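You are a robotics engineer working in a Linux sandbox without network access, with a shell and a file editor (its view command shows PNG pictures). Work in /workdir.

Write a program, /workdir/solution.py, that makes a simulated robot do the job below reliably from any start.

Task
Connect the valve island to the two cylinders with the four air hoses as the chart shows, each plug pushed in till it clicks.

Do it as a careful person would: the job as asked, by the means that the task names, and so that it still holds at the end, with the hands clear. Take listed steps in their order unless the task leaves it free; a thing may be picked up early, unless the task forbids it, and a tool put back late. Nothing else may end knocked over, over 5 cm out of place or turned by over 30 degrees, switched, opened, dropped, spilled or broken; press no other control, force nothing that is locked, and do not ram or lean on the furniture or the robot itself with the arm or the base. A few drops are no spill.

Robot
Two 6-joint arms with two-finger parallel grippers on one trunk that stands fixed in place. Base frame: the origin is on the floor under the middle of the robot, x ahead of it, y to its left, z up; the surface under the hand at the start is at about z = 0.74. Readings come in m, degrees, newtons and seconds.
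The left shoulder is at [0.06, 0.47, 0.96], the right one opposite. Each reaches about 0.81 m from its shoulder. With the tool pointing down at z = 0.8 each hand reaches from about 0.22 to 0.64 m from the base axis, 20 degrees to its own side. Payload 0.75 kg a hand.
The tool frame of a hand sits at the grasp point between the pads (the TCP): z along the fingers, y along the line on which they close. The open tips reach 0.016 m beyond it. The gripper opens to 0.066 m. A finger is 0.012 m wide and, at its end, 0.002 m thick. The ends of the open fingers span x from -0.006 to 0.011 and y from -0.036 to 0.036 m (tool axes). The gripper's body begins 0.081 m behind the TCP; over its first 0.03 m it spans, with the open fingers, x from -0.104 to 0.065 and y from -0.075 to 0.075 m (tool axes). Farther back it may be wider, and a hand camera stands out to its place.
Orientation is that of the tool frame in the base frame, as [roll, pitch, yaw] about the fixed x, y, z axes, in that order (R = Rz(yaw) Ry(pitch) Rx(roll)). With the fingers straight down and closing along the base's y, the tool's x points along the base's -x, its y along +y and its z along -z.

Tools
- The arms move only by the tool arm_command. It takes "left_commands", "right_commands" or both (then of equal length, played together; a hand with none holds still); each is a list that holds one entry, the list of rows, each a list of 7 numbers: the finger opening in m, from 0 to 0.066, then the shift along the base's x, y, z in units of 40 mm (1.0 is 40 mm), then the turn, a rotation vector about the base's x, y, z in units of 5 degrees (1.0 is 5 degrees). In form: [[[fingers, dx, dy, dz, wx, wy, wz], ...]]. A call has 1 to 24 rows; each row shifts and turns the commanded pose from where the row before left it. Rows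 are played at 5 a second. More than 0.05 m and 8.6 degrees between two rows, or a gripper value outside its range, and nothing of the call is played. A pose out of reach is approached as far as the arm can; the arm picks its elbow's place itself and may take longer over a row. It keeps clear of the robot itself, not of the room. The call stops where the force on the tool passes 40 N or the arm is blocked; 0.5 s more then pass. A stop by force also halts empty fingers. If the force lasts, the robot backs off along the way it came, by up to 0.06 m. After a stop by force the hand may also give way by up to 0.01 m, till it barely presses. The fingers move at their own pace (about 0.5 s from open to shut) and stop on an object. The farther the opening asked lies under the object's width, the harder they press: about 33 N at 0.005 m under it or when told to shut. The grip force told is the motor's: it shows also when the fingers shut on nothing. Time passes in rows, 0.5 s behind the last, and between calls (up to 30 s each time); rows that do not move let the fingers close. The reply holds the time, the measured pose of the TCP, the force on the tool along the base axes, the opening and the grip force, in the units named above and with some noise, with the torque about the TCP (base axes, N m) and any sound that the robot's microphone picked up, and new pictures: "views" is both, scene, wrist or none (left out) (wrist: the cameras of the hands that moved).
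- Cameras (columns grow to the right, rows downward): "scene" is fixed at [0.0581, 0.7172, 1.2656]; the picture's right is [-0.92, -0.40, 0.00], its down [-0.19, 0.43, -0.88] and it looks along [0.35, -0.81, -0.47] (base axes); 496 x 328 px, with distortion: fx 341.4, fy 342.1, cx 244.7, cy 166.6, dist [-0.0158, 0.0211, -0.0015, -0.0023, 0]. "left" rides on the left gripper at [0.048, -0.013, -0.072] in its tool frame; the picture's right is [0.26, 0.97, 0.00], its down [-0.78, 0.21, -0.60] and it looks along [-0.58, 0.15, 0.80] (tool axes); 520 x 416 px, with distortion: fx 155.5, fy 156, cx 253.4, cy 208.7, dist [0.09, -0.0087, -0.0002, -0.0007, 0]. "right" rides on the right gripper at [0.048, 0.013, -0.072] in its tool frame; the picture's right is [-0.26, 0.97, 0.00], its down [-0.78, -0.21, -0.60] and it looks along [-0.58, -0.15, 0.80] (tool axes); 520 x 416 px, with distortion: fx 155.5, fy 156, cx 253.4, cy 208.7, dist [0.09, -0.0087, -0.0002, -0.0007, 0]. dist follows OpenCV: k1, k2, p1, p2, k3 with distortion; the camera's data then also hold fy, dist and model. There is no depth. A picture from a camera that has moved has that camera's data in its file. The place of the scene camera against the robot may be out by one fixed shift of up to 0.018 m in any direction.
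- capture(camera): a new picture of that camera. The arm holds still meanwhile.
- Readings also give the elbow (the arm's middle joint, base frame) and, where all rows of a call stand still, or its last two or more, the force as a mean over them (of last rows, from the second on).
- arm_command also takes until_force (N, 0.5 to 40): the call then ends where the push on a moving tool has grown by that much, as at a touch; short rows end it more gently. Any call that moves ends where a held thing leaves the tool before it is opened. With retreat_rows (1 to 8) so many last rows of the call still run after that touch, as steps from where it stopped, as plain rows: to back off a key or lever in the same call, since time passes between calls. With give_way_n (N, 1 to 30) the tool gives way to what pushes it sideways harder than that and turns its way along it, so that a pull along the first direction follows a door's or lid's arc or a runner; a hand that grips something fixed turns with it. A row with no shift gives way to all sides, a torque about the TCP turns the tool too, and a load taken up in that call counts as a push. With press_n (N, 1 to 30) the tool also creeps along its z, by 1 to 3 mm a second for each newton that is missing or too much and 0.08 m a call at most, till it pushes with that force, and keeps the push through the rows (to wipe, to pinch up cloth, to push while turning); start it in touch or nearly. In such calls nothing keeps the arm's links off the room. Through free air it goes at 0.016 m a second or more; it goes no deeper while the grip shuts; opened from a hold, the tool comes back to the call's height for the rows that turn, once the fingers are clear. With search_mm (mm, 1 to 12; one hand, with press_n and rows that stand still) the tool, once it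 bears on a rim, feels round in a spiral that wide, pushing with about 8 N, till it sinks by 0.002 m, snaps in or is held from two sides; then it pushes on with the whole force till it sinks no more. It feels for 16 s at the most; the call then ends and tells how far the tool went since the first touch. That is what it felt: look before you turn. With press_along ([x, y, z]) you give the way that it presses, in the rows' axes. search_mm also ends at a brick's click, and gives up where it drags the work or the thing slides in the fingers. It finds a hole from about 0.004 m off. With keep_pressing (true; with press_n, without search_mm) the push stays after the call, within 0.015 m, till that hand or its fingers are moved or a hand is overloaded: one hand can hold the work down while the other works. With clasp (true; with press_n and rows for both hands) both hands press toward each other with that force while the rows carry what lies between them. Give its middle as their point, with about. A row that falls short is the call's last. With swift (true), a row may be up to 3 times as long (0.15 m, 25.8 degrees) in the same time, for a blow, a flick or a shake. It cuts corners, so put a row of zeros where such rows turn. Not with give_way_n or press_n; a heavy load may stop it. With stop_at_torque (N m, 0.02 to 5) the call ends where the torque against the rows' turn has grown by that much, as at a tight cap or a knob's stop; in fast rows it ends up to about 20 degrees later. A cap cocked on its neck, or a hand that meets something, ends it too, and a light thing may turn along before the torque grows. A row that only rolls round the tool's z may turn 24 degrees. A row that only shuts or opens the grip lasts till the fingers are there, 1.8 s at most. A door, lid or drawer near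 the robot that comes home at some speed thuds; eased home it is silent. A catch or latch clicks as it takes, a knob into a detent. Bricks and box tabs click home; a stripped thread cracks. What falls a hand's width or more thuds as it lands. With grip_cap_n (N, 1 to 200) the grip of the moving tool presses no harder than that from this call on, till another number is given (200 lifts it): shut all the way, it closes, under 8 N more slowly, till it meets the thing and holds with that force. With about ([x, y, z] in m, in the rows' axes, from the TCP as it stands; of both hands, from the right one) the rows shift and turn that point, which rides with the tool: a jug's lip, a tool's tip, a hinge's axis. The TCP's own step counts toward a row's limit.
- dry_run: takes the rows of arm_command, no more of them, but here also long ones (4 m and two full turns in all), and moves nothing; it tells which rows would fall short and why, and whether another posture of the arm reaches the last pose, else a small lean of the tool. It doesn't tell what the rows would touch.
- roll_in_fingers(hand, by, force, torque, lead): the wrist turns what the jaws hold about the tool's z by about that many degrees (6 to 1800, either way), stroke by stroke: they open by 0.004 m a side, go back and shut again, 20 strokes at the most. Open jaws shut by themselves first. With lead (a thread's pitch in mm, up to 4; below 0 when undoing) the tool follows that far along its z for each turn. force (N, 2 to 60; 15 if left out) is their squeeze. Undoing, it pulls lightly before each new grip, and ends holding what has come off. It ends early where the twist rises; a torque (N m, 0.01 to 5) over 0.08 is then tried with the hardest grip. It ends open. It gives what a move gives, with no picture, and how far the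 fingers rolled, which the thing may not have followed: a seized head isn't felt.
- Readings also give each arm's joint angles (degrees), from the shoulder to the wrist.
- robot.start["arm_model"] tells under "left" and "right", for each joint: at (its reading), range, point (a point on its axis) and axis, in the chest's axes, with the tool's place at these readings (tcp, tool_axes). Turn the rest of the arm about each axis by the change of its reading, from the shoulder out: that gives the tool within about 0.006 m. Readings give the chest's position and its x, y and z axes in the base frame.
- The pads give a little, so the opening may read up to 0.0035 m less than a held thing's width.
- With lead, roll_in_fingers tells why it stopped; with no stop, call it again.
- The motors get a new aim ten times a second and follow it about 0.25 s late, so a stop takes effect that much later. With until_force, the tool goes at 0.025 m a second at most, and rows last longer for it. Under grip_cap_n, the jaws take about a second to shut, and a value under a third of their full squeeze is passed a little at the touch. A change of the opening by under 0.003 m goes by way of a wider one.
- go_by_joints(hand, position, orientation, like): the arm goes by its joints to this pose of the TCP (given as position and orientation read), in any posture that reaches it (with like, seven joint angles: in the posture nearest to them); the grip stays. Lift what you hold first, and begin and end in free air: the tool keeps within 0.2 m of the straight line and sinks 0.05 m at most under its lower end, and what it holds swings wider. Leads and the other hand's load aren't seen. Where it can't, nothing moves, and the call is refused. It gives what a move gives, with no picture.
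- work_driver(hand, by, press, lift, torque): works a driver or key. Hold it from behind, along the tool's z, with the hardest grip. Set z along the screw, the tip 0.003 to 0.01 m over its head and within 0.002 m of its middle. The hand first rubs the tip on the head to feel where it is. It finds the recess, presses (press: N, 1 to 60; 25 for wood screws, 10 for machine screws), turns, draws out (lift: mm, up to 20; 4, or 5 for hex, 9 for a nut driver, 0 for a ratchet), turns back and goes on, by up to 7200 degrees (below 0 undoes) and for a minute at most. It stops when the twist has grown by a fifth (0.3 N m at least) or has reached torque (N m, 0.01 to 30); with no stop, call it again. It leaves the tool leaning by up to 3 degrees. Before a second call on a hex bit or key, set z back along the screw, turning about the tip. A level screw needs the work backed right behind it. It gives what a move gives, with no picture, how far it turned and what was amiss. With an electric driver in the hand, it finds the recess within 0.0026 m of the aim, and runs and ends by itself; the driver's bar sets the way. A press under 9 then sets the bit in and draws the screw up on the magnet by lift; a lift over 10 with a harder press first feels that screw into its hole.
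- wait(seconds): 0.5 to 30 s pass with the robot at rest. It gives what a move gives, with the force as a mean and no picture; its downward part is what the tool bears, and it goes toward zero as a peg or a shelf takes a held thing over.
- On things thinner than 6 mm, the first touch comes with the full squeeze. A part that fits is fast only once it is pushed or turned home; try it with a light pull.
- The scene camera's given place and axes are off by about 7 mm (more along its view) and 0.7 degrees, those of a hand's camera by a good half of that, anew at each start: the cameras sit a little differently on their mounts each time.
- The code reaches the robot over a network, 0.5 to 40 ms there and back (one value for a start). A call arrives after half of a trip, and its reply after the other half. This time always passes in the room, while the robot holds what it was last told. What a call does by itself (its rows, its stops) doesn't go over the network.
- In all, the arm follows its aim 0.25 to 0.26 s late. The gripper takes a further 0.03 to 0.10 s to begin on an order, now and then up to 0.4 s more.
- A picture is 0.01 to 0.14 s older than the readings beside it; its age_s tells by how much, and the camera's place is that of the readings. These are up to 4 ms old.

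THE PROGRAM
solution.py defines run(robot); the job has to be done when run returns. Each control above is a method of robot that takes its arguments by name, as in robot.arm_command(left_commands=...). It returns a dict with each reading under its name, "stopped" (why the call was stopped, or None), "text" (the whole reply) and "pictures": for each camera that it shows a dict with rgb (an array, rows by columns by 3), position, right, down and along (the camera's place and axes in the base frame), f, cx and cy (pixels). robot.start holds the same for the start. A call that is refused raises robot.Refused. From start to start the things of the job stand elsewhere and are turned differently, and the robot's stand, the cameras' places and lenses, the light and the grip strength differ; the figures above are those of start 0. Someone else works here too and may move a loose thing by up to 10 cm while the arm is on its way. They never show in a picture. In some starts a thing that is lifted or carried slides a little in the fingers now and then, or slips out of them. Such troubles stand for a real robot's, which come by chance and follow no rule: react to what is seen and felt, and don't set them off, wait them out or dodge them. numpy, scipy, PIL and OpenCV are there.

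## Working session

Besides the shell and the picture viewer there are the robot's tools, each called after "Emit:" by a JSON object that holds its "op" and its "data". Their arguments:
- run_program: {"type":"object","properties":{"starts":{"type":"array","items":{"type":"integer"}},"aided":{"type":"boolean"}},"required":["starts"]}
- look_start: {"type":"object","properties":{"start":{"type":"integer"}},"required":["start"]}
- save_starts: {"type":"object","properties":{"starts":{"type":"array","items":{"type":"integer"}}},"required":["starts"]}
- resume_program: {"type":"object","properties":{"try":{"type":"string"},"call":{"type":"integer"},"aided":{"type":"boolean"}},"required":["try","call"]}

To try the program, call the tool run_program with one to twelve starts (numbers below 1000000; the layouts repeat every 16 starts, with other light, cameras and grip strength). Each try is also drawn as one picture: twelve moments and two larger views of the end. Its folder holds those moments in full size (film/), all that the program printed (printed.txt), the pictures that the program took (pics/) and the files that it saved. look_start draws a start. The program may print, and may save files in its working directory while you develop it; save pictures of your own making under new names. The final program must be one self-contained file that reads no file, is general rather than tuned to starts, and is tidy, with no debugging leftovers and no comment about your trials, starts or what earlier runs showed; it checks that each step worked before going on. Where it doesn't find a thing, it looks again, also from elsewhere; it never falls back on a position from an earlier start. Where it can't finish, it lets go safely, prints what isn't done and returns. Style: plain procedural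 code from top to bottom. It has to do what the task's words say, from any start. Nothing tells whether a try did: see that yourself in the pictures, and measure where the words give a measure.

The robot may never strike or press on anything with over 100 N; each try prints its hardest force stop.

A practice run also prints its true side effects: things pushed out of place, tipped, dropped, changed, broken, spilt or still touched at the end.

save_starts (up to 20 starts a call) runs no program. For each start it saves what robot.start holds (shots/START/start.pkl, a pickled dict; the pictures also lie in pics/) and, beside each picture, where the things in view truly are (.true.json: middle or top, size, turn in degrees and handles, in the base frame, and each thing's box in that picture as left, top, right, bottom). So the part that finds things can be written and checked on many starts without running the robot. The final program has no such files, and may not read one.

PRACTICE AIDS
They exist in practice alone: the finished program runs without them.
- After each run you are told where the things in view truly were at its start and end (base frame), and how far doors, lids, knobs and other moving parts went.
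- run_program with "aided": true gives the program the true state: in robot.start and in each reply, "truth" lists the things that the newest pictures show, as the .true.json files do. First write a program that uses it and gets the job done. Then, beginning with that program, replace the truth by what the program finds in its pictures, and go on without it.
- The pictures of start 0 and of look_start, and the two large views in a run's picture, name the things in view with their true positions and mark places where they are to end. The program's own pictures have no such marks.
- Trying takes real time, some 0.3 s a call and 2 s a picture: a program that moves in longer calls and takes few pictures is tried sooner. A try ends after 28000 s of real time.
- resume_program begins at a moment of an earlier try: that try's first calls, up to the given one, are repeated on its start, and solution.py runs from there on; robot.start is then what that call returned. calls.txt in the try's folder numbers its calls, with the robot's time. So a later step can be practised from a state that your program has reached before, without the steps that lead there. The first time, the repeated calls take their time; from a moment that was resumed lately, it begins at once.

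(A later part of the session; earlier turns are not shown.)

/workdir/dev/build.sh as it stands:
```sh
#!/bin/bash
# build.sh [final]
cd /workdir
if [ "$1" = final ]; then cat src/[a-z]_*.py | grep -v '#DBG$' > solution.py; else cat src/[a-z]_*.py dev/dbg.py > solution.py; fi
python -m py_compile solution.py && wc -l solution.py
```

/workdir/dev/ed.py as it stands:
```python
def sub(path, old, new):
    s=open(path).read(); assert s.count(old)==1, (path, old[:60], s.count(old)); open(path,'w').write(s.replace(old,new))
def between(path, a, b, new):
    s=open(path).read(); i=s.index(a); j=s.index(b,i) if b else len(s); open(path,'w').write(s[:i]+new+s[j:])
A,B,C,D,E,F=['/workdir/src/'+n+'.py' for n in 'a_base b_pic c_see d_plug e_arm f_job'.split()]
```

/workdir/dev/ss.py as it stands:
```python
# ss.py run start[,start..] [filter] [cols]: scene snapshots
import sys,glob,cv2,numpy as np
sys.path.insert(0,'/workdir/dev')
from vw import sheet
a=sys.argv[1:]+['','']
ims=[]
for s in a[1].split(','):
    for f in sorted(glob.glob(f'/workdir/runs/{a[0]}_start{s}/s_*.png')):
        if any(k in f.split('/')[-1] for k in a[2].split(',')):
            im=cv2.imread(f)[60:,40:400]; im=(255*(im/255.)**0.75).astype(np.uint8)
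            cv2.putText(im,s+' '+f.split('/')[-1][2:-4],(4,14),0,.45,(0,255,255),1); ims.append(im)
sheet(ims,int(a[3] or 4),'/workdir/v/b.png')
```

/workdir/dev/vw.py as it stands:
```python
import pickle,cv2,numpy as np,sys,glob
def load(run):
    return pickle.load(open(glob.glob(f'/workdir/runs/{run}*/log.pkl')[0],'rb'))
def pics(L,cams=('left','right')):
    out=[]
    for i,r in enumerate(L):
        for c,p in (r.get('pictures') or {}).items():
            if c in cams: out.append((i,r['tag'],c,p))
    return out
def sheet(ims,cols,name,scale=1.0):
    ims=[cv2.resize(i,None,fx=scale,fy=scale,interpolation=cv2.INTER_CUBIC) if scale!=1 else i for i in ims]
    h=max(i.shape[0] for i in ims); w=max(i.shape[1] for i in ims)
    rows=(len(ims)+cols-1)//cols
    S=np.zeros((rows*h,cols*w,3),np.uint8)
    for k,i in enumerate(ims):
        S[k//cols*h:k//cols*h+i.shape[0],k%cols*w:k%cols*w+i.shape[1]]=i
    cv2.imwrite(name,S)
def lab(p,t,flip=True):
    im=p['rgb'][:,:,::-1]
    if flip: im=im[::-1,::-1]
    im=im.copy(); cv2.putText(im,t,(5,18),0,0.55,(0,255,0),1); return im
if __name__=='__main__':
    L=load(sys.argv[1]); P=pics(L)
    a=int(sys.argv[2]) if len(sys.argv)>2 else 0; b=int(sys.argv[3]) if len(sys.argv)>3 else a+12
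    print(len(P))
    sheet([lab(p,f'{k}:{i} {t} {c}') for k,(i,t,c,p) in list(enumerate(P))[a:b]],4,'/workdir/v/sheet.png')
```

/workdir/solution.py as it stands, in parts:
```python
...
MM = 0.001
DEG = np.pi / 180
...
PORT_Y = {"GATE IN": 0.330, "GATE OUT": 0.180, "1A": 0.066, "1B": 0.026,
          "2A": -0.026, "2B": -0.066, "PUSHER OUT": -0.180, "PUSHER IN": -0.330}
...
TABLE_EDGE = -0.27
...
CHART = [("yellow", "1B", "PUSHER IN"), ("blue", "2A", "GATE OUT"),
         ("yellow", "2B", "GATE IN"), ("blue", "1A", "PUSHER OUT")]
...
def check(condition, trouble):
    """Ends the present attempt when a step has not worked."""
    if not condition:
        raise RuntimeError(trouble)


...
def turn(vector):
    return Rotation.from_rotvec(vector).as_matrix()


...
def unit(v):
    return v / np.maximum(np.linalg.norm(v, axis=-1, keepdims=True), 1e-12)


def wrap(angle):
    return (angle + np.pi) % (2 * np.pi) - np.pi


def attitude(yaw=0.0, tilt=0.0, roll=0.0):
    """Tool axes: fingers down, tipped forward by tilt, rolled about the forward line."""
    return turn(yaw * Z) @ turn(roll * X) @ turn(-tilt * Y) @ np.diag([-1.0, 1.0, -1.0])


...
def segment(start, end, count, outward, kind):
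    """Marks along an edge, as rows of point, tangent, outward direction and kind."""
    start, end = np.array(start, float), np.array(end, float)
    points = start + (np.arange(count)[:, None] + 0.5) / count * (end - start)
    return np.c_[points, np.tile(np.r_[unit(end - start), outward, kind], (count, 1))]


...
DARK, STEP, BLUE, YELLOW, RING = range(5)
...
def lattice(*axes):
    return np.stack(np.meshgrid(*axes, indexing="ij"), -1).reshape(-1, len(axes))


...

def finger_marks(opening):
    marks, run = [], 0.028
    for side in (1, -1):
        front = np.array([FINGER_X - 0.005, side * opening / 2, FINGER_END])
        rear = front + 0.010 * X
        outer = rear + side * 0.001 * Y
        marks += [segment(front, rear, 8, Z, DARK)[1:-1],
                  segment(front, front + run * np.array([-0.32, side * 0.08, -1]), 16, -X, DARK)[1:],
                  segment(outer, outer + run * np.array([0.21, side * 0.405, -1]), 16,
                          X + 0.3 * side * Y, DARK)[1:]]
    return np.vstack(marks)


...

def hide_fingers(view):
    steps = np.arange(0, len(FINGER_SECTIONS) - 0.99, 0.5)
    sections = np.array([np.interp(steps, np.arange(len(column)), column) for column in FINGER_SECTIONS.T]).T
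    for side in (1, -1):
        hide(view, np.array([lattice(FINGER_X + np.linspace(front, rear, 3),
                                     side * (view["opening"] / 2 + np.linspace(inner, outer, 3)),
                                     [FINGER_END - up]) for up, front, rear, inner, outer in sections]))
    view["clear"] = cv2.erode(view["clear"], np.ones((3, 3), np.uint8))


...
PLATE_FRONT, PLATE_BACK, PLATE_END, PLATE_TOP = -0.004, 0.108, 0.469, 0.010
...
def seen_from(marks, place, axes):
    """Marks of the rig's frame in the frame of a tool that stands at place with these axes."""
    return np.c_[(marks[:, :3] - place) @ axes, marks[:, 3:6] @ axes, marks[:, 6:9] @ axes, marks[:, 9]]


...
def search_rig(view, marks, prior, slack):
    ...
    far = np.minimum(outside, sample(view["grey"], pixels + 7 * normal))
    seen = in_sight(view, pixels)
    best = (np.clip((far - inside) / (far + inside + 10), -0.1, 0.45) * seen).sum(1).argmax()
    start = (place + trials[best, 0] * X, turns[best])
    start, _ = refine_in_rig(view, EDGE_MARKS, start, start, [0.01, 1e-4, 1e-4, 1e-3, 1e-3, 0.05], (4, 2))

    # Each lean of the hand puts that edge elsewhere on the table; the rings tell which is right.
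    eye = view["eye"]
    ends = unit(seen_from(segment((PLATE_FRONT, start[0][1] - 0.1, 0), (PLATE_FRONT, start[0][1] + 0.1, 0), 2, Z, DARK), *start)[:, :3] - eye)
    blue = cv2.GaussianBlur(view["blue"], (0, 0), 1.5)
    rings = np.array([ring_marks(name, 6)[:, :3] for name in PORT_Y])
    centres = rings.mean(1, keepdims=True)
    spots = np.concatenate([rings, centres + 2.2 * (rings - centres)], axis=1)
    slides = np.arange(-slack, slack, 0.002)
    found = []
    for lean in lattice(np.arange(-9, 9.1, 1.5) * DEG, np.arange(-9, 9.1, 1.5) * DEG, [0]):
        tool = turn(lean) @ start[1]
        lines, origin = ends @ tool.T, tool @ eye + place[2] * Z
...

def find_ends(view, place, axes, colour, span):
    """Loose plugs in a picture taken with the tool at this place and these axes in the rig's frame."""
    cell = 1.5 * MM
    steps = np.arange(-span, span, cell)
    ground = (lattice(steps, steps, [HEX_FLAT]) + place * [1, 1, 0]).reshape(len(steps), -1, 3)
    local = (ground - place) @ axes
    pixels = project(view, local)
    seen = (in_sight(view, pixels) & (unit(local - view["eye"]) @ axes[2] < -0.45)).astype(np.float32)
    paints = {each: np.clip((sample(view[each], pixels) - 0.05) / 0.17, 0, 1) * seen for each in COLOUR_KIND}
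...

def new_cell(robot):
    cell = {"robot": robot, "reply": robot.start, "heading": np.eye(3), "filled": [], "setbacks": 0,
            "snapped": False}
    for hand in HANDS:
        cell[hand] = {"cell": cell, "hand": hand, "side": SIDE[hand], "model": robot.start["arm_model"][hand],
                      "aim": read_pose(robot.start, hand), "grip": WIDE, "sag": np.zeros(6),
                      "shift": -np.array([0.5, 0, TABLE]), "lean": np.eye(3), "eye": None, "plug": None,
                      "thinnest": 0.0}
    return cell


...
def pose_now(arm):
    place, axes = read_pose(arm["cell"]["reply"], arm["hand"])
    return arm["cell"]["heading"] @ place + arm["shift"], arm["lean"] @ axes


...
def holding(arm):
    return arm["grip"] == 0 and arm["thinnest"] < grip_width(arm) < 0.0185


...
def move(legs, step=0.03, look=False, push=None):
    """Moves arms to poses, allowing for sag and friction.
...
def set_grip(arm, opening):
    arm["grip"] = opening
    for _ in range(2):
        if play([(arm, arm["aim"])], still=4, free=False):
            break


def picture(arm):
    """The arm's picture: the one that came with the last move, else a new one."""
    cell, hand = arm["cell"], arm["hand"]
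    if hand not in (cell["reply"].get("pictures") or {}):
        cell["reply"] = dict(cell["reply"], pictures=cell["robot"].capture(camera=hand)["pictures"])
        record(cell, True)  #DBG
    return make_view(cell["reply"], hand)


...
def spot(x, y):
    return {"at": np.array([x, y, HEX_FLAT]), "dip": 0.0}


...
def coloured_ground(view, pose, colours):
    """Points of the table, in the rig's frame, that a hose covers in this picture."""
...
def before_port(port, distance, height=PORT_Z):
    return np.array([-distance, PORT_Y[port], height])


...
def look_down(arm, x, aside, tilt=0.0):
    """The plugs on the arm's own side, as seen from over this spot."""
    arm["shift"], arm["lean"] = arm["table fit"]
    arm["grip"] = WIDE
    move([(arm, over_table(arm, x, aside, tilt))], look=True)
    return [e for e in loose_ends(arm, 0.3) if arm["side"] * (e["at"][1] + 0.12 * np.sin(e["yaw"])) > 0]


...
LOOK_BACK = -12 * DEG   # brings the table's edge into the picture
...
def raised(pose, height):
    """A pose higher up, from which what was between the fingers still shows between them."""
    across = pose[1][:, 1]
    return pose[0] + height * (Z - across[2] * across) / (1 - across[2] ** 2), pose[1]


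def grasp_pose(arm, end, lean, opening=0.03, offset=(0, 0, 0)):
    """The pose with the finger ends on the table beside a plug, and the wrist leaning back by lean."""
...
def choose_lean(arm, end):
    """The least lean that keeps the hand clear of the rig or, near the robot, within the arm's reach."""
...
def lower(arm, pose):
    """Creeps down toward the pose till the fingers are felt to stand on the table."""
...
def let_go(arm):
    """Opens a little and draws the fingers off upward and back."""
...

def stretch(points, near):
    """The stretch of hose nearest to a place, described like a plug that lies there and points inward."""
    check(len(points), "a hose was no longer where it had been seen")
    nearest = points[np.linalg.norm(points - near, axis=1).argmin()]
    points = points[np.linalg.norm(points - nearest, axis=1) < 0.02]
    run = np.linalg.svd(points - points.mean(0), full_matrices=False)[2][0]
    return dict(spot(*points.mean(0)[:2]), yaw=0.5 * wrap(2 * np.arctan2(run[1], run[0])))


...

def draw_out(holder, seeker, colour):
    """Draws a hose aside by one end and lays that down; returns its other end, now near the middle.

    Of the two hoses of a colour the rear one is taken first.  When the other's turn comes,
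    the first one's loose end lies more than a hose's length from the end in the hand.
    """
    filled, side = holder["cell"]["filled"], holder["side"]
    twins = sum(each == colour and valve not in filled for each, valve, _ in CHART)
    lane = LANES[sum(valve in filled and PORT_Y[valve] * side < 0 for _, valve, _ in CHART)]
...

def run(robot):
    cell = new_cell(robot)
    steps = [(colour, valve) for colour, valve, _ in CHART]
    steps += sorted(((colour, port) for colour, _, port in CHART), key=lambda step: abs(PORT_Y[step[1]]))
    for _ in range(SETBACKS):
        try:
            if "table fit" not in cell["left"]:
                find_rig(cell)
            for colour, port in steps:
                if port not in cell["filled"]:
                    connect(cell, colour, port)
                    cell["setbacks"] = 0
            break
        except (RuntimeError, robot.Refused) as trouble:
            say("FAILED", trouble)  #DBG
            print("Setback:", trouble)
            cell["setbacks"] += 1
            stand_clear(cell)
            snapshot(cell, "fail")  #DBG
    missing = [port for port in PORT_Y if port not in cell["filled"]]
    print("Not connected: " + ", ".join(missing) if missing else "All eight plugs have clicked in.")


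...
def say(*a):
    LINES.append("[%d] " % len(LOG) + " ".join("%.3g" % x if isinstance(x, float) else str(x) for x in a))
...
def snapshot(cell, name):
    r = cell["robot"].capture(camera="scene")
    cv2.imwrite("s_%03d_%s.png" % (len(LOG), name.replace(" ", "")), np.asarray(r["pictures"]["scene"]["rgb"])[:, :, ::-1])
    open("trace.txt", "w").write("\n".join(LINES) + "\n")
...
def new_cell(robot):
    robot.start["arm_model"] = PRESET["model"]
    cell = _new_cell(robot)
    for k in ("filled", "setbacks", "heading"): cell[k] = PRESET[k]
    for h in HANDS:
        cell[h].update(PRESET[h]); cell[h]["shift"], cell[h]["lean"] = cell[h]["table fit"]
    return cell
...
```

View /workdir/v/b.png

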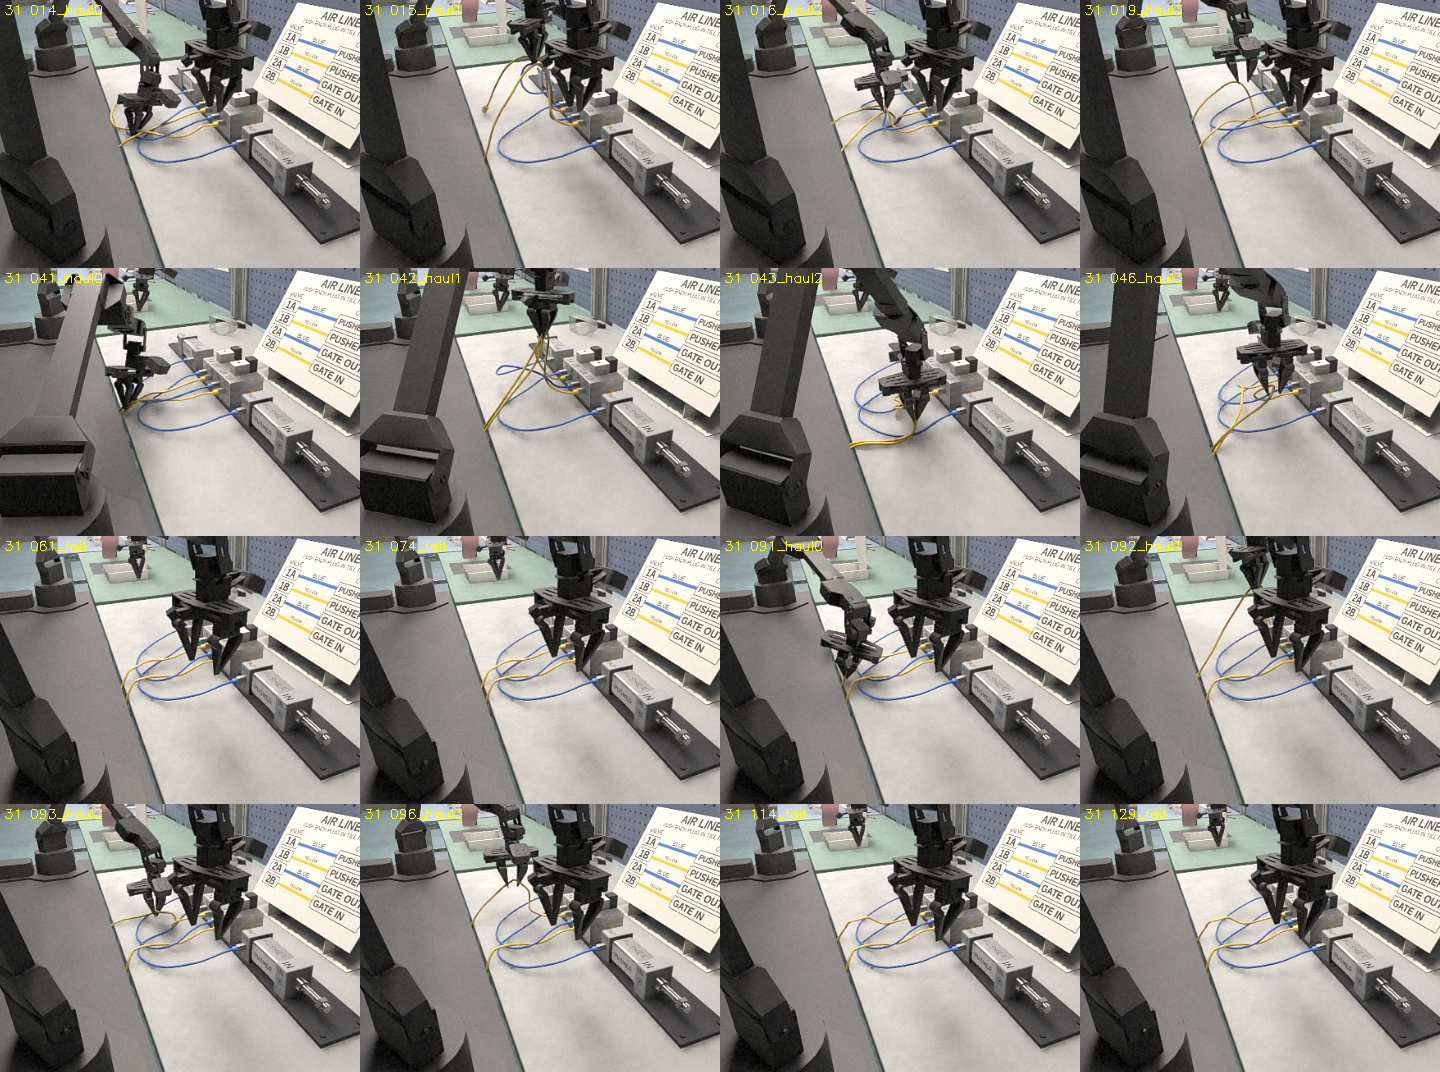

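```bash
cd /workdir; cat > /tmp/e5.py <<'EOF'
exec(open('/workdir/dev/ed.py').read())
import re
between(F,"def stretch(","def draw_out(",'''def hose_points(arm, colour):
    points = coloured_ground(clear_view(arm), pose_now(arm), [colour])
    check(len(points), "no " + colour + " hose was in sight")
    return points


def stretch(points, near):
    """The stretch of hose nearest to a place, described like a plug that lies there and points inward."""
    nearest = points[np.linalg.norm(points - near, axis=1).argmin()]
    points = points[np.linalg.norm(points - nearest, axis=1) < 0.02]
    run = np.linalg.svd(points - points.mean(0), full_matrices=False)[2][0]
    return dict(spot(*points.mean(0)[:2]), yaw=0.5 * wrap(2 * np.arctan2(run[1], run[0])))


def haul_in(arm, colour):
    """If the loose end of a hose hangs over the table's edge on the arm's side, lays it back on the table."""
    side = arm["side"]
    valve, port = next(line[1:] for line in CHART if line[0] == colour and side * PORT_Y[line[2]] > 0)
    if port in arm["cell"]["filled"]:
        return
    look_down(arm, -0.17, 0.22, LOOK_BACK)
    points = coloured_ground(clear_view(arm), pose_now(arm), [colour])
    at_edge = points[(np.abs(points[:, 0] - TABLE_EDGE) < 0.005) & (side * points[:, 1] > 0.08)]
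    parts = [part for part in (stretch(points, point) for point in at_edge) if abs(part["yaw"]) < 60 * DEG]
    say("  edge", len(at_edge), [(p["at"][:2] / MM, int(p["yaw"] / DEG)) for p in parts[::8]])  #DBG
    if not parts:
        return
    part = stretch(points, parts[0]["at"] + 0.045 * turn(parts[0]["yaw"] * Z) @ X)
    lean, arm["grip"] = choose_lean(arm, part), 0.034
    for height in (0.09, 0.04):
        move([(arm, raised(grasp_pose(arm, part, lean), height))], look=True)
        part = stretch(hose_points(arm, colour), part["at"])
        say("  hose", part["at"] / MM, part["yaw"] / DEG, lean / DEG)  #DBG
    lower(arm, grasp_pose(arm, part, lean, arm["grip"]))
    arm["thinnest"] = 0.002
    set_grip(arm, 0.0)
    check(holding(arm), "the fingers missed the hose")
    snapshot(arm["cell"], "haul0")  #DBG
    # The grip swings up and round the valve port, nearer to it than before, so nothing is pulled tight.
    anchor = before_port(valve, 0.035)
    radius = 0.88 * np.linalg.norm(part["at"] - anchor)
    high = anchor + min(radius, 0.23) * np.array([-0.35, side * 0.3, 0.88])
    low = anchor + np.array([-min(0.45 * radius, 0.12), side * 0.89 * radius, -0.018])
    move([(arm, (high, attitude(-side * 45 * DEG)))], 0.015)
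    move([(arm, (low, attitude(-side * 90 * DEG)))], 0.015)
    let_go(arm)
    snapshot(arm["cell"], "haul3")  #DBG


''')
for P in (E,F):
    s=open(P).read(); s=re.sub(r'\blook\(arm\)','clear_view(arm)',s); open(P,'w').write(s)
sub(E,'''def clear_view(arm):
''','''def clear_view(arm):
    """The arm's picture with the camera where it truly sits and the fingers struck off."""
''')
s=open(D).read(); i=s.index("def find_ends("); s=s[:i]+re.sub(r'\bcell\b','grain',s[i:]); open(D,'w').write(s)
sub(C,'''    ends = unit(seen_from(segment((PLATE_FRONT, start[0][1] - 0.1, 0), (PLATE_FRONT, start[0][1] + 0.1, 0), 2, Z, DARK), *start)[:, :3] - eye)
''','''    ends = unit((lattice([PLATE_FRONT], start[0][1] + np.array([-0.05, 0.05]), [0]) - start[0]) @ start[1] - eye)
''')
EOF
python /tmp/e5.py; dev/build.sh final; awk 'length>112{print FILENAME":"NR": "length}' solution.py; python - <<'EOF'
import ast,re
src=open('/workdir/solution.py').read(); t=ast.parse(src)
names=[n.name for n in t.body if isinstance(n,ast.FunctionDef)]
for n in t.body:
    if isinstance(n,ast.Assign):
        names+= [x.id for tt in n.targets for x in ast.walk(tt) if isinstance(x,ast.Name)]
for n in names:
    if len(re.findall(r'\b'+n+r'\b',src))<2: print('unused',n)
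for f in t.body:
    if isinstance(f,ast.FunctionDef):
        st={x.id for x in ast.walk(f) if isinstance(x,ast.Name) and isinstance(x.ctx,ast.Store)}|{a.arg for a in f.args.args}
        ld={x.id for x in ast.walk(f) if isinstance(x,ast.Name) and isinstance(x.ctx,ast.Load)}
        if st-ld-{'_'}: print(f.name,'unused locals',st-ld-{'_'})
        if st&set(names): print(f.name,'shadows',st&set(names))
        if not ast.get_docstring(f) and f.end_lineno-f.lineno>5: print('no doc',f.name)
print(len(names)); print(re.findall(r'\n{4,}(.*)',src))
EOF
python -m pyflakes solution.py 2>&1 | head; python -m pycodestyle --max-line-length=120 solution.py 2>&1 | head
```

```text
1344 solution.py
solution.py:247: 115
solution.py:374: 113
solution.py:390: 115
solution.py:520: 119
solution.py:527: 115
solution.py:600: 116
solution.py:751: 113
solution.py:841: 113
solution.py:919: 114
solution.py:983: 114
solution.py:1127: 113
solution.py:1128: 114
solution.py:1222: 114
make_view shadows {'picture'}
finger_marks shadows {'run'}
no doc finger_marks
no doc hide_fingers
turned_outline shadows {'run'}
plug_marks shadows {'facing'}
no doc new_cell
move shadows {'push'}
stretch shadows {'run'}
no doc run
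166
['# ---------------------------------------------------------------- plugs']
python3.13: No module named pyflakes
python3.13: No module named pycodestyle
```

```bash
cd /workdir; cat > /tmp/e6.py <<'EOF'
exec(open('/workdir/dev/ed.py').read())
import re
def infn(P,name,old,new):
    s=open(P).read(); i=s.index("def "+name+"("); j=s.find("\n\n\n",i); j=len(s) if j<0 else j
    open(P,'w').write(s[:i]+re.sub(old,new,s[i:j])+s[j:])
infn(C,"finger_marks",r'\brun\b','length')
infn(D,"turned_outline",r'\brun\b','span'); infn(D,"turned_outline",r'\bruns\b','spans')
infn(D,"plug_marks",r'\bfacing\b','shown')
infn(F,"stretch",r'\brun\b','axis')
s=open(E).read(); s=s.replace("def picture(arm)","def hand_view(arm)").replace("picture(arm)","hand_view(arm)"); open(E,'w').write(s)
s=open(F).read(); s=s.replace("picture(arm)","hand_view(arm)"); s=re.sub(r'\bpush\(arm',"push_on(arm",s); open(F,'w').write(s)
sub(C,'def finger_marks(opening):\n','def finger_marks(opening):\n    """The edges of the finger ends that show from the hand\'s camera."""\n')
sub(C,'def hide_fingers(view):\n','def hide_fingers(view):\n    """Strikes both fingers off the picture."""\n')
sub(E,'def new_cell(robot):\n','def new_cell(robot):\n    """All that is known about the job so far, with one entry for each arm."""\n')
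sub(F,'def run(robot):\n','def run(robot):\n    """Plugs in the valve ends and then the cylinder ends; after a setback it looks anew and goes on."""\n')
s=open(C).read().rstrip("\n")+"\n"; open(C,'w').write(s)
EOF
python /tmp/e6.py; dev/build.sh final; grep -n -B4 "^# ------" solution.py | cut -c1-100; awk 'length>112{print NR": "$0}' solution.py
```

```text
1347 solution.py
34-    if not condition:
35-        raise RuntimeError(trouble)
36-
37-
38:# ---------------------------------------------------------------- geometry
--
62-    axes = Rotation.from_euler("xyz", reply[hand + "_orientation"], degrees=True)
63-    return np.array(reply[hand + "_position"], float), axes.as_matrix()
64-
65-
66:# ---------------------------------------------------------------- pictures
--
120-    u, v = np.moveaxis(np.clip(np.rint(pixels), 0, [columns - 1, rows - 1]).astype(int), -1, 0)
121-    return view["clear"][v, u] > 0
122-
123-
124:# ---------------------------------------------------------------- fitting outlines
--
218-def lattice(*axes):
219-    return np.stack(np.meshgrid(*axes, indexing="ij"), -1).reshape(-1, len(axes))
220-
221-
222:# ---------------------------------------------------------------- the fingers
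--
277-                                     [FINGER_END - up]) for up, front, rear, inner, outer in sec
278-    view["clear"] = cv2.erode(view["clear"], np.ones((3, 3), np.uint8))
279-
280-
281:# ---------------------------------------------------------------- the rig
--
398-    fits = [refine_in_rig(view, marks, f[1:], prior, spread, (5, 3, 2, 1.5)) for f in found[:4]]
399-    return max(fits, key=lambda f: np.nansum(f[1]))
400-
401-
402:# ---------------------------------------------------------------- plugs
--
544-        ends.append(end)
545-    return distinct(ends)
546-
547-
548:# ---------------------------------------------------------------- moving the arms
--
737-    hide_fingers(view)
738-    return view
739-
740-
741:# ---------------------------------------------------------------- finding the rig and the hoses
--
860-            return [e for e in ends if e["quality"] > 2.1]
861-    return ends[:count]
862-
863-
864:# ---------------------------------------------------------------- picking a plug up and laying 
--
1097-    check(ends, "the other end of a " + colour + " hose was not found")
1098-    return ends[0]
1099-
1100-
1101:# ---------------------------------------------------------------- plugging in
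--
1276-        move([(arm, facing(arm, mouth - 0.015 * X))], 0.005, push=0)
1277-    check(False, "the plug did not go into " + port)
1278-
1279-
1280:# ---------------------------------------------------------------- the job
248:     """Where the camera truly sits on its hand, from the open fingers in several pictures, and how sure that is."""
376:     ends = unit((lattice([PLATE_FRONT], start[0][1] + np.array([-0.05, 0.05]), [0]) - start[0]) @ start[1] - eye)
392:         score = np.clip(np.minimum(colour[..., :6].mean(-1), 2 * colour[..., :6].min(-1) - colour[..., 6:].min(-1))
521:     score = (0.25 * (tint[..., :6].mean(-1) + tint[..., :6].min(-1) + tint[..., 6:8].mean(-1) + tint[..., 6:8].max(-1))
528:         score[np.outer(np.linalg.norm(spots - spots[i], axis=1) * grain < 0.010, np.cos(yaws - yaws[k]) > 0.5)] = 0
602:     return inverse(arm, read_pose(reply, arm["hand"]), np.array(reply[arm["hand"] + "_joint angles"])[JOINTS] * DEG)
753:         move([(arm, (np.array([x, arm["side"] * y, 0.19]), attitude(0, tilt * DEG))) for arm in arms], look=True)
843:     return np.array([x, arm["side"] * aside, SURVEY_HEIGHT]), turn(-tilt * Y) @ attitude(-arm["side"] * 15 * DEG)
921:         if not done or left[2] > 0.008 or stalls and load > max(7, (16 if left[2] > -0.011 else 22) - 4 * stalls):
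985:     return plug_pose(arm, np.array([x, arm["side"] * (aside + TIP), HEX_CORNER + height]), arm["side"] * 90 * DEG)
1129:         fit = fit_plug(view, colour, guess, guess, [0.004, 0.0003, 0.001, 0.1, 0.12, 0.015], (4, 3, 2, 1.5, 1.5))
1130:         change = abs((fit["pose"][0] - middle) @ level[:, 2]) / MM + abs(fit["pose"][1][:, 0] @ level[:, 2]) / DEG
1224:     """Grips a plug that sticks in its port anew by the boot, where the fingers bear on the hexagon's shoulder."""
```

```bash
cd /workdir; dev/build.sh; cp -r src dev/src_039
```

```text
1425 solution.py
```

Emit:
{"op": "run_program", "data": {"starts": [320,322,323,325,326,328,330,331,332,333,334,335], "aided": true}}

```text
start 320: the program ran to its end; ended at 753 s after 580 calls; force stops 0; side effects: none; picture: runs/039_start320/film.png
truly, at the start (base frame, m): blue hose middle [0.417, -0.058, 0.744]; hose plug middle [0.418, 0.232, 0.748], turned 0.0 degrees; hose plug middle [0.417, -0.348, 0.748], turned 180.0 degrees; yellow hose middle [0.346, 0.045, 0.748]; hose plug middle [0.324, 0.318, 0.748], turned 20.0 degrees; hose plug middle [0.222, -0.194, 0.748], turned 133.0 degrees; blue hose middle [0.355, -0.09, 0.746]; hose plug middle [0.286, 0.19, 0.748], turned 21.0 degrees; hose plug middle [0.37, -0.377, 0.748], turned 171.0 degrees; yellow hose middle [0.301, -0.003, 0.744]; hose plug middle [0.384, 0.274, 0.748], turned -14.0 degrees; hose plug middle [0.26, -0.285, 0.748], turned -177.0 degrees
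truly, at the end (base frame, m): blue hose middle [0.315, -0.052, 0.761]; hose plug middle [0.455, 0.066, 0.788], turned -90.0 degrees; yellow hose middle [0.344, 0.131, 0.772]; hose plug middle [0.455, 0.33, 0.788], turned -90.0 degrees; hose plug middle [0.455, -0.066, 0.788], turned -90.0 degrees; blue hose middle [0.312, 0.078, 0.765]; hose plug middle [0.454, 0.18, 0.788], turned -90.0 degrees; yellow hose middle [0.331, -0.151, 0.767]; hose plug middle [0.455, 0.026, 0.788], turned -90.0 degrees; hose plug middle [0.455, -0.33, 0.788], turned -90.0 degrees
All eight plugs have clicked in.
calls 490 real 1813 s

start 322: the program ran to its end; ended at 928 s after 633 calls; force stops 0; side effects: none; picture: runs/039_start322/film.png
truly, at the start (base frame, m): blue hose middle [0.46, 0.085, 0.745]; hose plug middle [0.422, 0.371, 0.748], turned 18.0 degrees; hose plug middle [0.469, -0.205, 0.748], turned -179.0 degrees; yellow hose middle [0.444, 0.191, 0.744]; hose plug middle [0.476, 0.479, 0.748], turned -3.0 degrees; hose plug middle [0.41, -0.097, 0.748], turned 174.0 degrees; blue hose middle [0.362, 0.072, 0.744]; hose plug middle [0.36, 0.362, 0.748], turned 1.0 degrees; hose plug middle [0.365, -0.218, 0.748], turned -179.0 degrees; yellow hose middle [0.311, -0.021, 0.744]; hose plug middle [0.331, 0.268, 0.748], turned -4.0 degrees; hose plug middle [0.291, -0.31, 0.748], turned 176.0 degrees
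truly, at the end (base frame, m): blue hose middle [0.365, -0.013, 0.76]; hose plug middle [0.504, 0.116, 0.788], turned -90.0 degrees; hose plug middle [0.505, -0.13, 0.788], turned -89.0 degrees; yellow hose middle [0.392, 0.179, 0.767]; hose plug middle [0.504, 0.38, 0.788], turned -89.0 degrees; hose plug middle [0.505, -0.016, 0.788], turned -90.0 degrees; blue hose middle [0.361, 0.128, 0.763]; hose plug middle [0.505, 0.23, 0.788], turned -90.0 degrees; hose plug middle [0.505, 0.024, 0.788], turned -90.0 degrees; yellow hose middle [0.381, -0.102, 0.77]; hose plug middle [0.504, 0.076, 0.788], turned -90.0 degrees; hose plug middle [0.505, -0.28, 0.788], turned -90.0 degrees
Setback: the plug sat badly in the fingers
Setback: a plug was no longer where it had been seen
Setback: the plug sat badly in the fingers
All eight plugs have clicked in.
calls 581 real 2185 s

start 323: the program ran to its end; ended at 714 s after 513 calls; force stops 0; side effects: none; picture: runs/039_start323/film.png
truly, at the start (base frame, m): blue hose middle [0.443, 0.142, 0.744]; hose plug middle [0.441, 0.432, 0.748], turned 1.0 degrees; hose plug middle [0.443, -0.149, 0.748], turned -180.0 degrees; yellow hose middle [0.431, 0.035, 0.744]; hose plug middle [0.433, 0.325, 0.748], turned 0.0 degrees; hose plug middle [0.432, -0.255, 0.748], turned -180.0 degrees; blue hose middle [0.36, 0.097, 0.744]; hose plug middle [0.348, 0.386, 0.748], turned 0.0 degrees; hose plug middle [0.375, -0.193, 0.748], turned -177.0 degrees; yellow hose middle [0.357, 0.153, 0.746]; hose plug middle [0.405, 0.439, 0.748], turned -10.0 degrees; hose plug middle [0.295, -0.13, 0.748], turned 163.0 degrees
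truly, at the end (base frame, m): blue hose middle [0.366, -0.009, 0.76]; hose plug middle [0.505, 0.116, 0.788], turned -90.0 degrees; hose plug middle [0.505, -0.13, 0.788], turned -90.0 degrees; yellow hose middle [0.393, 0.178, 0.767]; hose plug middle [0.505, 0.38, 0.788], turned -90.0 degrees; hose plug middle [0.505, -0.016, 0.788], turned -90.0 degrees; blue hose middle [0.361, 0.129, 0.763]; hose plug middle [0.505, 0.23, 0.788], turned -90.0 degrees; hose plug middle [0.504, 0.024, 0.788], turned -89.0 degrees; yellow hose middle [0.381, -0.101, 0.77]; hose plug middle [0.505, 0.076, 0.788], turned -90.0 degrees; hose plug middle [0.505, -0.28, 0.788], turned -90.0 degrees
All eight plugs have clicked in.
calls 462 real 1707 s

start 325: the program ran to its end; ended at 746 s after 512 calls; force stops 1, the hardest at 40 N; side effects: none; picture: runs/039_start325/film.png
truly, at the start (base frame, m): blue hose middle [0.442, -0.026, 0.745]; hose plug middle [0.447, 0.263, 0.748], turned -6.0 degrees; hose plug middle [0.451, -0.316, 0.748], turned 180.0 degrees; yellow hose middle [0.458, 0.052, 0.744]; hose plug middle [0.472, 0.337, 0.748], turned 9.0 degrees; hose plug middle [0.371, -0.221, 0.748], turned 156.0 degrees; blue hose middle [0.351, 0.04, 0.744]; hose plug middle [0.352, 0.33, 0.748], turned 0.0 degrees; hose plug middle [0.349, -0.25, 0.748], turned 179.0 degrees; yellow hose middle [0.315, 0.118, 0.744]; hose plug middle [0.3, 0.407, 0.748], turned 3.0 degrees; hose plug middle [0.33, -0.172, 0.748], turned -177.0 degrees
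truly, at the end (base frame, m): blue hose middle [0.401, -0.006, 0.762]; hose plug middle [0.505, 0.116, 0.788], turned -91.0 degrees; hose plug middle [0.505, -0.13, 0.788], turned -89.0 degrees; yellow hose middle [0.396, 0.175, 0.764]; hose plug middle [0.505, 0.38, 0.788], turned -88.0 degrees; hose plug middle [0.505, -0.016, 0.788], turned -90.0 degrees; blue hose middle [0.362, 0.123, 0.761]; hose plug middle [0.505, 0.23, 0.788], turned -91.0 degrees; hose plug middle [0.505, 0.024, 0.788], turned -90.0 degrees; yellow hose middle [0.382, -0.101, 0.764]; hose plug middle [0.505, 0.076, 0.788], turned -90.0 degrees; hose plug middle [0.505, -0.28, 0.788], turned -91.0 degrees
Setback: the plug sat badly in the fingers
All eight plugs have clicked in.
calls 468 real 1774 s

start 326: the program ran to its end; ended at 825 s after 591 calls; force stops 0; side effects: none; picture: runs/039_start326/film.png
truly, at the start (base frame, m): blue hose middle [0.429, -0.027, 0.744]; hose plug middle [0.428, 0.263, 0.748], turned 0.0 degrees; hose plug middle [0.431, -0.317, 0.748], turned -180.0 degrees; yellow hose middle [0.354, 0.076, 0.744]; hose plug middle [0.367, 0.365, 0.748], turned -2.0 degrees; hose plug middle [0.342, -0.214, 0.748], turned 177.0 degrees; blue hose middle [0.321, -0.08, 0.744]; hose plug middle [0.314, 0.21, 0.748], turned 1.0 degrees; hose plug middle [0.328, -0.37, 0.748], turned -179.0 degrees; yellow hose middle [0.24, 0.099, 0.744]; hose plug middle [0.244, 0.389, 0.748], turned -1.0 degrees; hose plug middle [0.237, -0.191, 0.748], turned 179.0 degrees; air line chart middle [0.726, 0.107, 0.898], turned -91.0 degrees
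truly, at the end (base frame, m): blue hose middle [0.319, 0.106, 0.763]; hose plug middle [0.455, 0.18, 0.788], turned -90.0 degrees; hose plug middle [0.455, -0.026, 0.788], turned 50.0 degrees; yellow hose middle [0.333, -0.147, 0.765]; hose plug middle [0.455, -0.33, 0.788], turned -90.0 degrees; blue hose middle [0.319, -0.069, 0.759]; hose plug middle [0.455, 0.066, 0.788], turned -90.0 degrees; hose plug middle [0.455, -0.18, 0.788], turned -90.0 degrees; yellow hose middle [0.345, 0.122, 0.764]; hose plug middle [0.455, 0.33, 0.788], turned -90.0 degrees; hose plug middle [0.455, -0.066, 0.788], turned -91.0 degrees
Setback: the plug sat badly in the fingers
All eight plugs have clicked in.
calls 516 real 1951 s

start 328: the program ran to its end; ended at 700 s after 518 calls; force stops 0; side effects: none; picture: runs/039_start328/film.png
truly, at the start (base frame, m): blue hose middle [0.412, 0.061, 0.746]; hose plug middle [0.377, 0.348, 0.748], turned 10.0 degrees; hose plug middle [0.424, -0.228, 0.748], turned 179.0 degrees; yellow hose middle [0.382, 0.084, 0.745]; hose plug middle [0.412, 0.372, 0.748], turned 0.0 degrees; hose plug middle [0.309, -0.196, 0.748], turned 163.0 degrees; blue hose middle [0.348, 0.124, 0.746]; hose plug middle [0.317, 0.412, 0.748], turned 6.0 degrees; hose plug middle [0.384, -0.164, 0.748], turned -171.0 degrees; yellow hose middle [0.248, 0.021, 0.744]; hose plug middle [0.231, 0.311, 0.748], turned 3.0 degrees; hose plug middle [0.265, -0.268, 0.748], turned -177.0 degrees
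truly, at the end (base frame, m): blue hose middle [0.344, 0.022, 0.759]; hose plug middle [0.455, -0.13, 0.788], turned -89.0 degrees; yellow hose middle [0.344, 0.172, 0.763]; hose plug middle [0.455, 0.38, 0.788], turned -90.0 degrees; blue hose middle [0.311, 0.129, 0.761]; hose plug middle [0.455, 0.23, 0.788], turned -132.0 degrees; yellow hose middle [0.332, -0.102, 0.764]; hose plug middle [0.455, -0.28, 0.788], turned -91.0 degrees
Setback: the plug slipped out of the fingers
All eight plugs have clicked in.
calls 450 real 1745 s

start 330: the program ran to its end; ended at 832 s after 600 calls; force stops 0; side effects: none; picture: runs/039_start330/film.png
truly, at the start (base frame, m): blue hose middle [0.447, -0.05, 0.744]; hose plug middle [0.444, 0.24, 0.748], turned 0.0 degrees; hose plug middle [0.449, -0.34, 0.748], turned -180.0 degrees; yellow hose middle [0.482, 0.174, 0.744]; hose plug middle [0.479, 0.464, 0.748], turned 1.0 degrees; hose plug middle [0.486, -0.116, 0.748], turned -179.0 degrees; blue hose middle [0.35, 0.02, 0.745]; hose plug middle [0.263, 0.288, 0.748], turned 33.0 degrees; hose plug middle [0.371, -0.267, 0.748], turned -178.0 degrees; yellow hose middle [0.337, 0.092, 0.744]; hose plug middle [0.367, 0.381, 0.748], turned -6.0 degrees; hose plug middle [0.311, -0.197, 0.748], turned 175.0 degrees
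truly, at the end (base frame, m): blue hose middle [0.364, -0.003, 0.761]; hose plug middle [0.505, 0.116, 0.788], turned -90.0 degrees; yellow hose middle [0.398, 0.192, 0.761]; hose plug middle [0.505, 0.38, 0.788], turned -91.0 degrees; blue hose middle [0.361, 0.127, 0.763]; hose plug middle [0.505, 0.23, 0.788], turned -90.0 degrees; yellow hose middle [0.381, -0.103, 0.767]; hose plug middle [0.505, -0.28, 0.788], turned -90.0 degrees
Setback: the plug sat badly in the fingers
All eight plugs have clicked in.
calls 541 real 2041 s

start 331: the program ran to its end; ended at 742 s after 508 calls; force stops 0; side effects: none; picture: runs/039_start331/film.png
truly, at the start (base frame, m): blue hose middle [0.458, -0.168, 0.744]; hose plug middle [0.444, 0.122, 0.748], turned 1.0 degrees; hose plug middle [0.476, -0.457, 0.748], turned -176.0 degrees; yellow hose middle [0.407, -0.037, 0.744]; hose plug middle [0.399, 0.253, 0.748], turned 2.0 degrees; hose plug middle [0.415, -0.327, 0.748], turned -178.0 degrees; blue hose middle [0.428, 0.057, 0.744]; hose plug middle [0.424, 0.347, 0.748], turned 1.0 degrees; hose plug middle [0.432, -0.233, 0.748], turned -179.0 degrees; yellow hose middle [0.293, 0.016, 0.744]; hose plug middle [0.307, 0.306, 0.748], turned -3.0 degrees; hose plug middle [0.278, -0.273, 0.748], turned 177.0 degrees
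truly, at the end (base frame, m): blue hose middle [0.366, -0.116, 0.76]; hose plug middle [0.505, 0.016, 0.788], turned -90.0 degrees; hose plug middle [0.505, -0.23, 0.788], turned -89.0 degrees; yellow hose middle [0.393, 0.078, 0.764]; hose plug middle [0.504, 0.28, 0.787], turned -91.0 degrees; hose plug middle [0.505, -0.116, 0.788], turned -90.0 degrees; blue hose middle [0.362, 0.026, 0.763]; hose plug middle [0.505, 0.13, 0.788], turned -90.0 degrees; hose plug middle [0.505, -0.076, 0.788], turned -90.0 degrees; yellow hose middle [0.381, -0.201, 0.77]; hose plug middle [0.505, -0.024, 0.788], turned -90.0 degrees; hose plug middle [0.505, -0.38, 0.788], turned -91.0 degrees
Setback: the plug slipped out of the fingers
All eight plugs have clicked in.
calls 459 real 1696 s

start 332: the program ran to its end; ended at 770 s after 549 calls; force stops 0; side effects: none; picture: runs/039_start332/film.png
truly, at the start (base frame, m): blue hose middle [0.416, 0.0, 0.744]; hose plug middle [0.399, 0.29, 0.748], turned 3.0 degrees; hose plug middle [0.433, -0.289, 0.748], turned -177.0 degrees; yellow hose middle [0.341, -0.084, 0.745]; hose plug middle [0.28, 0.199, 0.748], turned 13.0 degrees; hose plug middle [0.399, -0.367, 0.748], turned -164.0 degrees; blue hose middle [0.348, 0.01, 0.745]; hose plug middle [0.305, 0.296, 0.748], turned 19.0 degrees; hose plug middle [0.372, -0.277, 0.755], turned 176.0 degrees; yellow hose middle [0.248, 0.02, 0.744]; hose plug middle [0.234, 0.31, 0.748], turned 3.0 degrees; hose plug middle [0.263, -0.27, 0.748], turned -177.0 degrees; air line chart middle [0.732, -0.046, 0.898], turned -100.0 degrees
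truly, at the end (base frame, m): blue hose middle [0.316, -0.053, 0.76]; hose plug middle [0.455, 0.066, 0.788], turned -90.0 degrees; hose plug middle [0.455, -0.18, 0.788], turned -90.0 degrees; yellow hose middle [0.348, 0.126, 0.765]; hose plug middle [0.455, 0.33, 0.788], turned -90.0 degrees; hose plug middle [0.455, -0.066, 0.788], turned -89.0 degrees; blue hose middle [0.356, 0.144, 0.768]; hose plug middle [0.455, 0.18, 0.788], turned -91.0 degrees; hose plug middle [0.455, -0.026, 0.788], turned -91.0 degrees; yellow hose middle [0.331, -0.151, 0.768]; hose plug middle [0.455, 0.026, 0.788], turned -90.0 degrees; hose plug middle [0.455, -0.33, 0.788], turned -89.0 degrees
Setback: the plug sat badly in the fingers
All eight plugs have clicked in.
calls 475 real 2043 s

start 333: the program ran to its end; ended at 679 s after 477 calls; force stops 0; side effects: none; picture: runs/039_start333/film.png
truly, at the start (base frame, m): blue hose middle [0.459, -0.063, 0.745]; hose plug middle [0.403, 0.219, 0.748], turned 24.0 degrees; hose plug middle [0.475, -0.352, 0.748], turned -177.0 degrees; yellow hose middle [0.439, 0.039, 0.744]; hose plug middle [0.459, 0.329, 0.748], turned -2.0 degrees; hose plug middle [0.427, -0.251, 0.748], turned 178.0 degrees; blue hose middle [0.38, -0.095, 0.744]; hose plug middle [0.329, 0.191, 0.748], turned 10.0 degrees; hose plug middle [0.43, -0.38, 0.748], turned -170.0 degrees; yellow hose middle [0.307, -0.015, 0.744]; hose plug middle [0.303, 0.275, 0.748], turned 1.0 degrees; hose plug middle [0.311, -0.305, 0.748], turned -179.0 degrees
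truly, at the end (base frame, m): blue hose middle [0.395, -0.068, 0.76]; hose plug middle [0.505, 0.016, 0.788], turned -91.0 degrees; hose plug middle [0.505, -0.23, 0.788], turned -90.0 degrees; yellow hose middle [0.394, 0.074, 0.764]; hose plug middle [0.505, 0.28, 0.788], turned -89.0 degrees; hose plug middle [0.505, -0.116, 0.788], turned -91.0 degrees; blue hose middle [0.362, 0.026, 0.762]; hose plug middle [0.505, 0.13, 0.788], turned -90.0 degrees; hose plug middle [0.505, -0.076, 0.788], turned -90.0 degrees; yellow hose middle [0.382, -0.202, 0.764]; hose plug middle [0.505, -0.024, 0.788], turned -89.0 degrees; hose plug middle [0.505, -0.38, 0.788], turned -90.0 degrees
All eight plugs have clicked in.
calls 433 real 1673 s

start 334: the program ran to its end; ended at 761 s after 534 calls; force stops 0; side effects: none; picture: runs/039_start334/film.png
truly, at the start (base frame, m): blue hose middle [0.397, -0.151, 0.747]; hose plug middle [0.434, 0.137, 0.748], turned -3.0 degrees; hose plug middle [0.373, -0.44, 0.748], turned 177.0 degrees; yellow hose middle [0.372, -0.03, 0.744]; hose plug middle [0.419, 0.256, 0.748], turned -5.0 degrees; hose plug middle [0.342, -0.317, 0.748], turned -178.0 degrees; blue hose middle [0.382, -0.167, 0.745]; hose plug middle [0.371, 0.121, 0.748], turned -6.0 degrees; hose plug middle [0.411, -0.456, 0.748], turned -179.0 degrees; yellow hose middle [0.27, -0.12, 0.744]; hose plug middle [0.263, 0.17, 0.748], turned 2.0 degrees; hose plug middle [0.278, -0.41, 0.748], turned -178.0 degrees; air line chart middle [0.72, -0.071, 0.898], turned -94.0 degrees
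truly, at the end (base frame, m): blue hose middle [0.319, -0.17, 0.761]; hose plug middle [0.455, -0.034, 0.788], turned -90.0 degrees; hose plug middle [0.455, -0.281, 0.788], turned -89.0 degrees; yellow hose middle [0.342, 0.023, 0.764]; hose plug middle [0.455, 0.229, 0.788], turned -88.0 degrees; hose plug middle [0.455, -0.166, 0.788], turned -91.0 degrees; blue hose middle [0.322, 0.012, 0.761]; hose plug middle [0.455, 0.08, 0.787], turned -92.0 degrees; hose plug middle [0.455, -0.126, 0.788], turned -90.0 degrees; yellow hose middle [0.33, -0.252, 0.769]; hose plug middle [0.454, -0.074, 0.788], turned -90.0 degrees; hose plug middle [0.455, -0.43, 0.788], turned -89.0 degrees
All eight plugs have clicked in.
calls 485 real 1778 s

start 335: the program ran to its end; ended at 876 s after 696 calls; force stops 0; side effects: none; picture: runs/039_start335/film.png
truly, at the start (base frame, m): blue hose middle [0.4, -0.089, 0.744]; hose plug middle [0.399, 0.201, 0.748], turned 0.0 degrees; hose plug middle [0.402, -0.38, 0.748], turned -180.0 degrees; yellow hose middle [0.368, 0.074, 0.744]; hose plug middle [0.399, 0.362, 0.748], turned -6.0 degrees; hose plug middle [0.337, -0.214, 0.748], turned 174.0 degrees; blue hose middle [0.281, -0.083, 0.744]; hose plug middle [0.282, 0.207, 0.748], turned 0.0 degrees; hose plug middle [0.282, -0.373, 0.748], turned -179.0 degrees; yellow hose middle [0.284, 0.105, 0.746]; hose plug middle [0.238, 0.383, 0.748], turned -1.0 degrees; hose plug middle [0.434, -0.127, 0.748], turned -132.0 degrees; air line chart middle [0.749, -0.097, 0.898], turned -88.0 degrees
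truly, at the end (base frame, m): blue hose middle [0.316, -0.068, 0.76]; hose plug middle [0.455, 0.066, 0.788], turned -90.0 degrees; hose plug middle [0.455, -0.18, 0.788], turned -90.0 degrees; yellow hose middle [0.336, -0.136, 0.771]; hose plug middle [0.455, 0.026, 0.788], turned -90.0 degrees; hose plug middle [0.455, -0.33, 0.788], turned -90.0 degrees; blue hose middle [0.313, 0.079, 0.762]; hose plug middle [0.455, 0.18, 0.788], turned -91.0 degrees; hose plug middle [0.455, -0.026, 0.788], turned -90.0 degrees; yellow hose middle [0.344, 0.133, 0.774]; hose plug middle [0.455, 0.33, 0.788], turned -90.0 degrees; hose plug middle [0.455, -0.066, 0.788], turned -90.0 degrees
Setback: the plug sat badly in the fingers
Setback: the plug sat badly in the fingers
All eight plugs have clicked in.
calls 561 real 2258 s
```

```bash
cd /workdir; cat dev/latch.py; python dev/latch.py 039 320,326,328,330 2>&1 | cut -c1-200 | head -50; grep -H -E "FAILED|stopped|SHORT|edge \d|hose " runs/039_*/trace.txt | cut -c1-170 | sed 's/runs.039_start//; s/.trace.txt//' | head -60
```

```text
# latch.py run starts: depth of the plugged-in plugs over time
import sys,pickle,numpy as np
for s in sys.argv[2].split(','):
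    L=pickle.load(open(f'/workdir/runs/{sys.argv[1]}_start{s}/log.pkl','rb'))
    H={}
    for i,r in enumerate(L):
        if not r.get('pictures') or not r.get('truth'): continue
        for t in r['truth']:
            c=t['centre']
            if t['name']=='hose plug' and abs(c[2]-0.788)<0.003 and (0.448<c[0]<0.46 or 0.498<c[0]<0.51):
                h=H.setdefault(round(c[1]*200)*5,[]); v=(round(c[0]*1000),round(c[2]*1000),round(t['tilt']))
                if not h or h[-1][1]!=v: h.append((i,v))
    for k,h in sorted(H.items()): print(s,k,' '.join('%d:%d/%d/%d'%(i,*v) for i,v in h[-8:]))
320 -330 454:455/788/90
320 -180 417:455/788/90
320 -65 269:455/788/90
320 -25 206:455/788/90
320 25 115:455/788/90
320 65 331:455/788/90
320 180 381:454/788/90 476:454/788/91
326 -330 481:455/788/89 497:455/788/90
326 -180 446:455/788/89 498:455/788/90
326 -65 291:455/788/89 463:455/788/90
326 -25 201:455/788/89
326 25 116:455/787/92 331:455/788/92 358:455/788/91
326 65 373:455/788/91
326 180 410:455/788/90
328 -280 414:455/788/89
328 -130 377:455/788/91
328 -15 190:455/788/90 431:455/788/91
328 25 127:455/788/91
328 75 60:455/788/90 414:455/788/91
328 115 275:455/788/91
328 230 312:455/788/90
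330 -280 506:505/788/89
330 -130 470:505/788/89
330 -15 301:505/788/91
330 25 183:504/788/91
330 75 64:505/788/91
330 115 389:505/788/90
330 230 425:505/788/90
322:[381] FAILED the plug sat badly in the fingers
322:[411] FAILED a plug was no longer where it had been seen
322:[436] FAILED the plug sat badly in the fingers
325:[280] stopped: stopped in row 1 (left hand): the force on the tool passed its limit at 40 N (the readings are from after the stop); the comman
325:[284] FAILED the plug sat badly in the fingers
326:[308] FAILED the plug sat badly in the fingers
328:[329] stopped: stopped in row 7 (right hand): the held thing left the tool; the commanded pose is now the measured one
328:[329] FAILED the plug slipped out of the fingers
330:[229] FAILED the plug sat badly in the fingers
331:[195] FAILED the plug slipped out of the fingers
331:[196] stopped: stopped in row 2 (right hand): the held thing left the tool; the commanded pose is now the measured one
332:[139] FAILED the plug sat badly in the fingers
335:[201] FAILED the plug sat badly in the fingers
335:[465] FAILED the plug sat badly in the fingersgrep: warning: stray \ before d
```

```bash
cd /workdir; python dev/ss.py 039 320,322,323,325,326,328,330,331,332,333,334,335 GATEIN 4
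```

```text
(no output)
```

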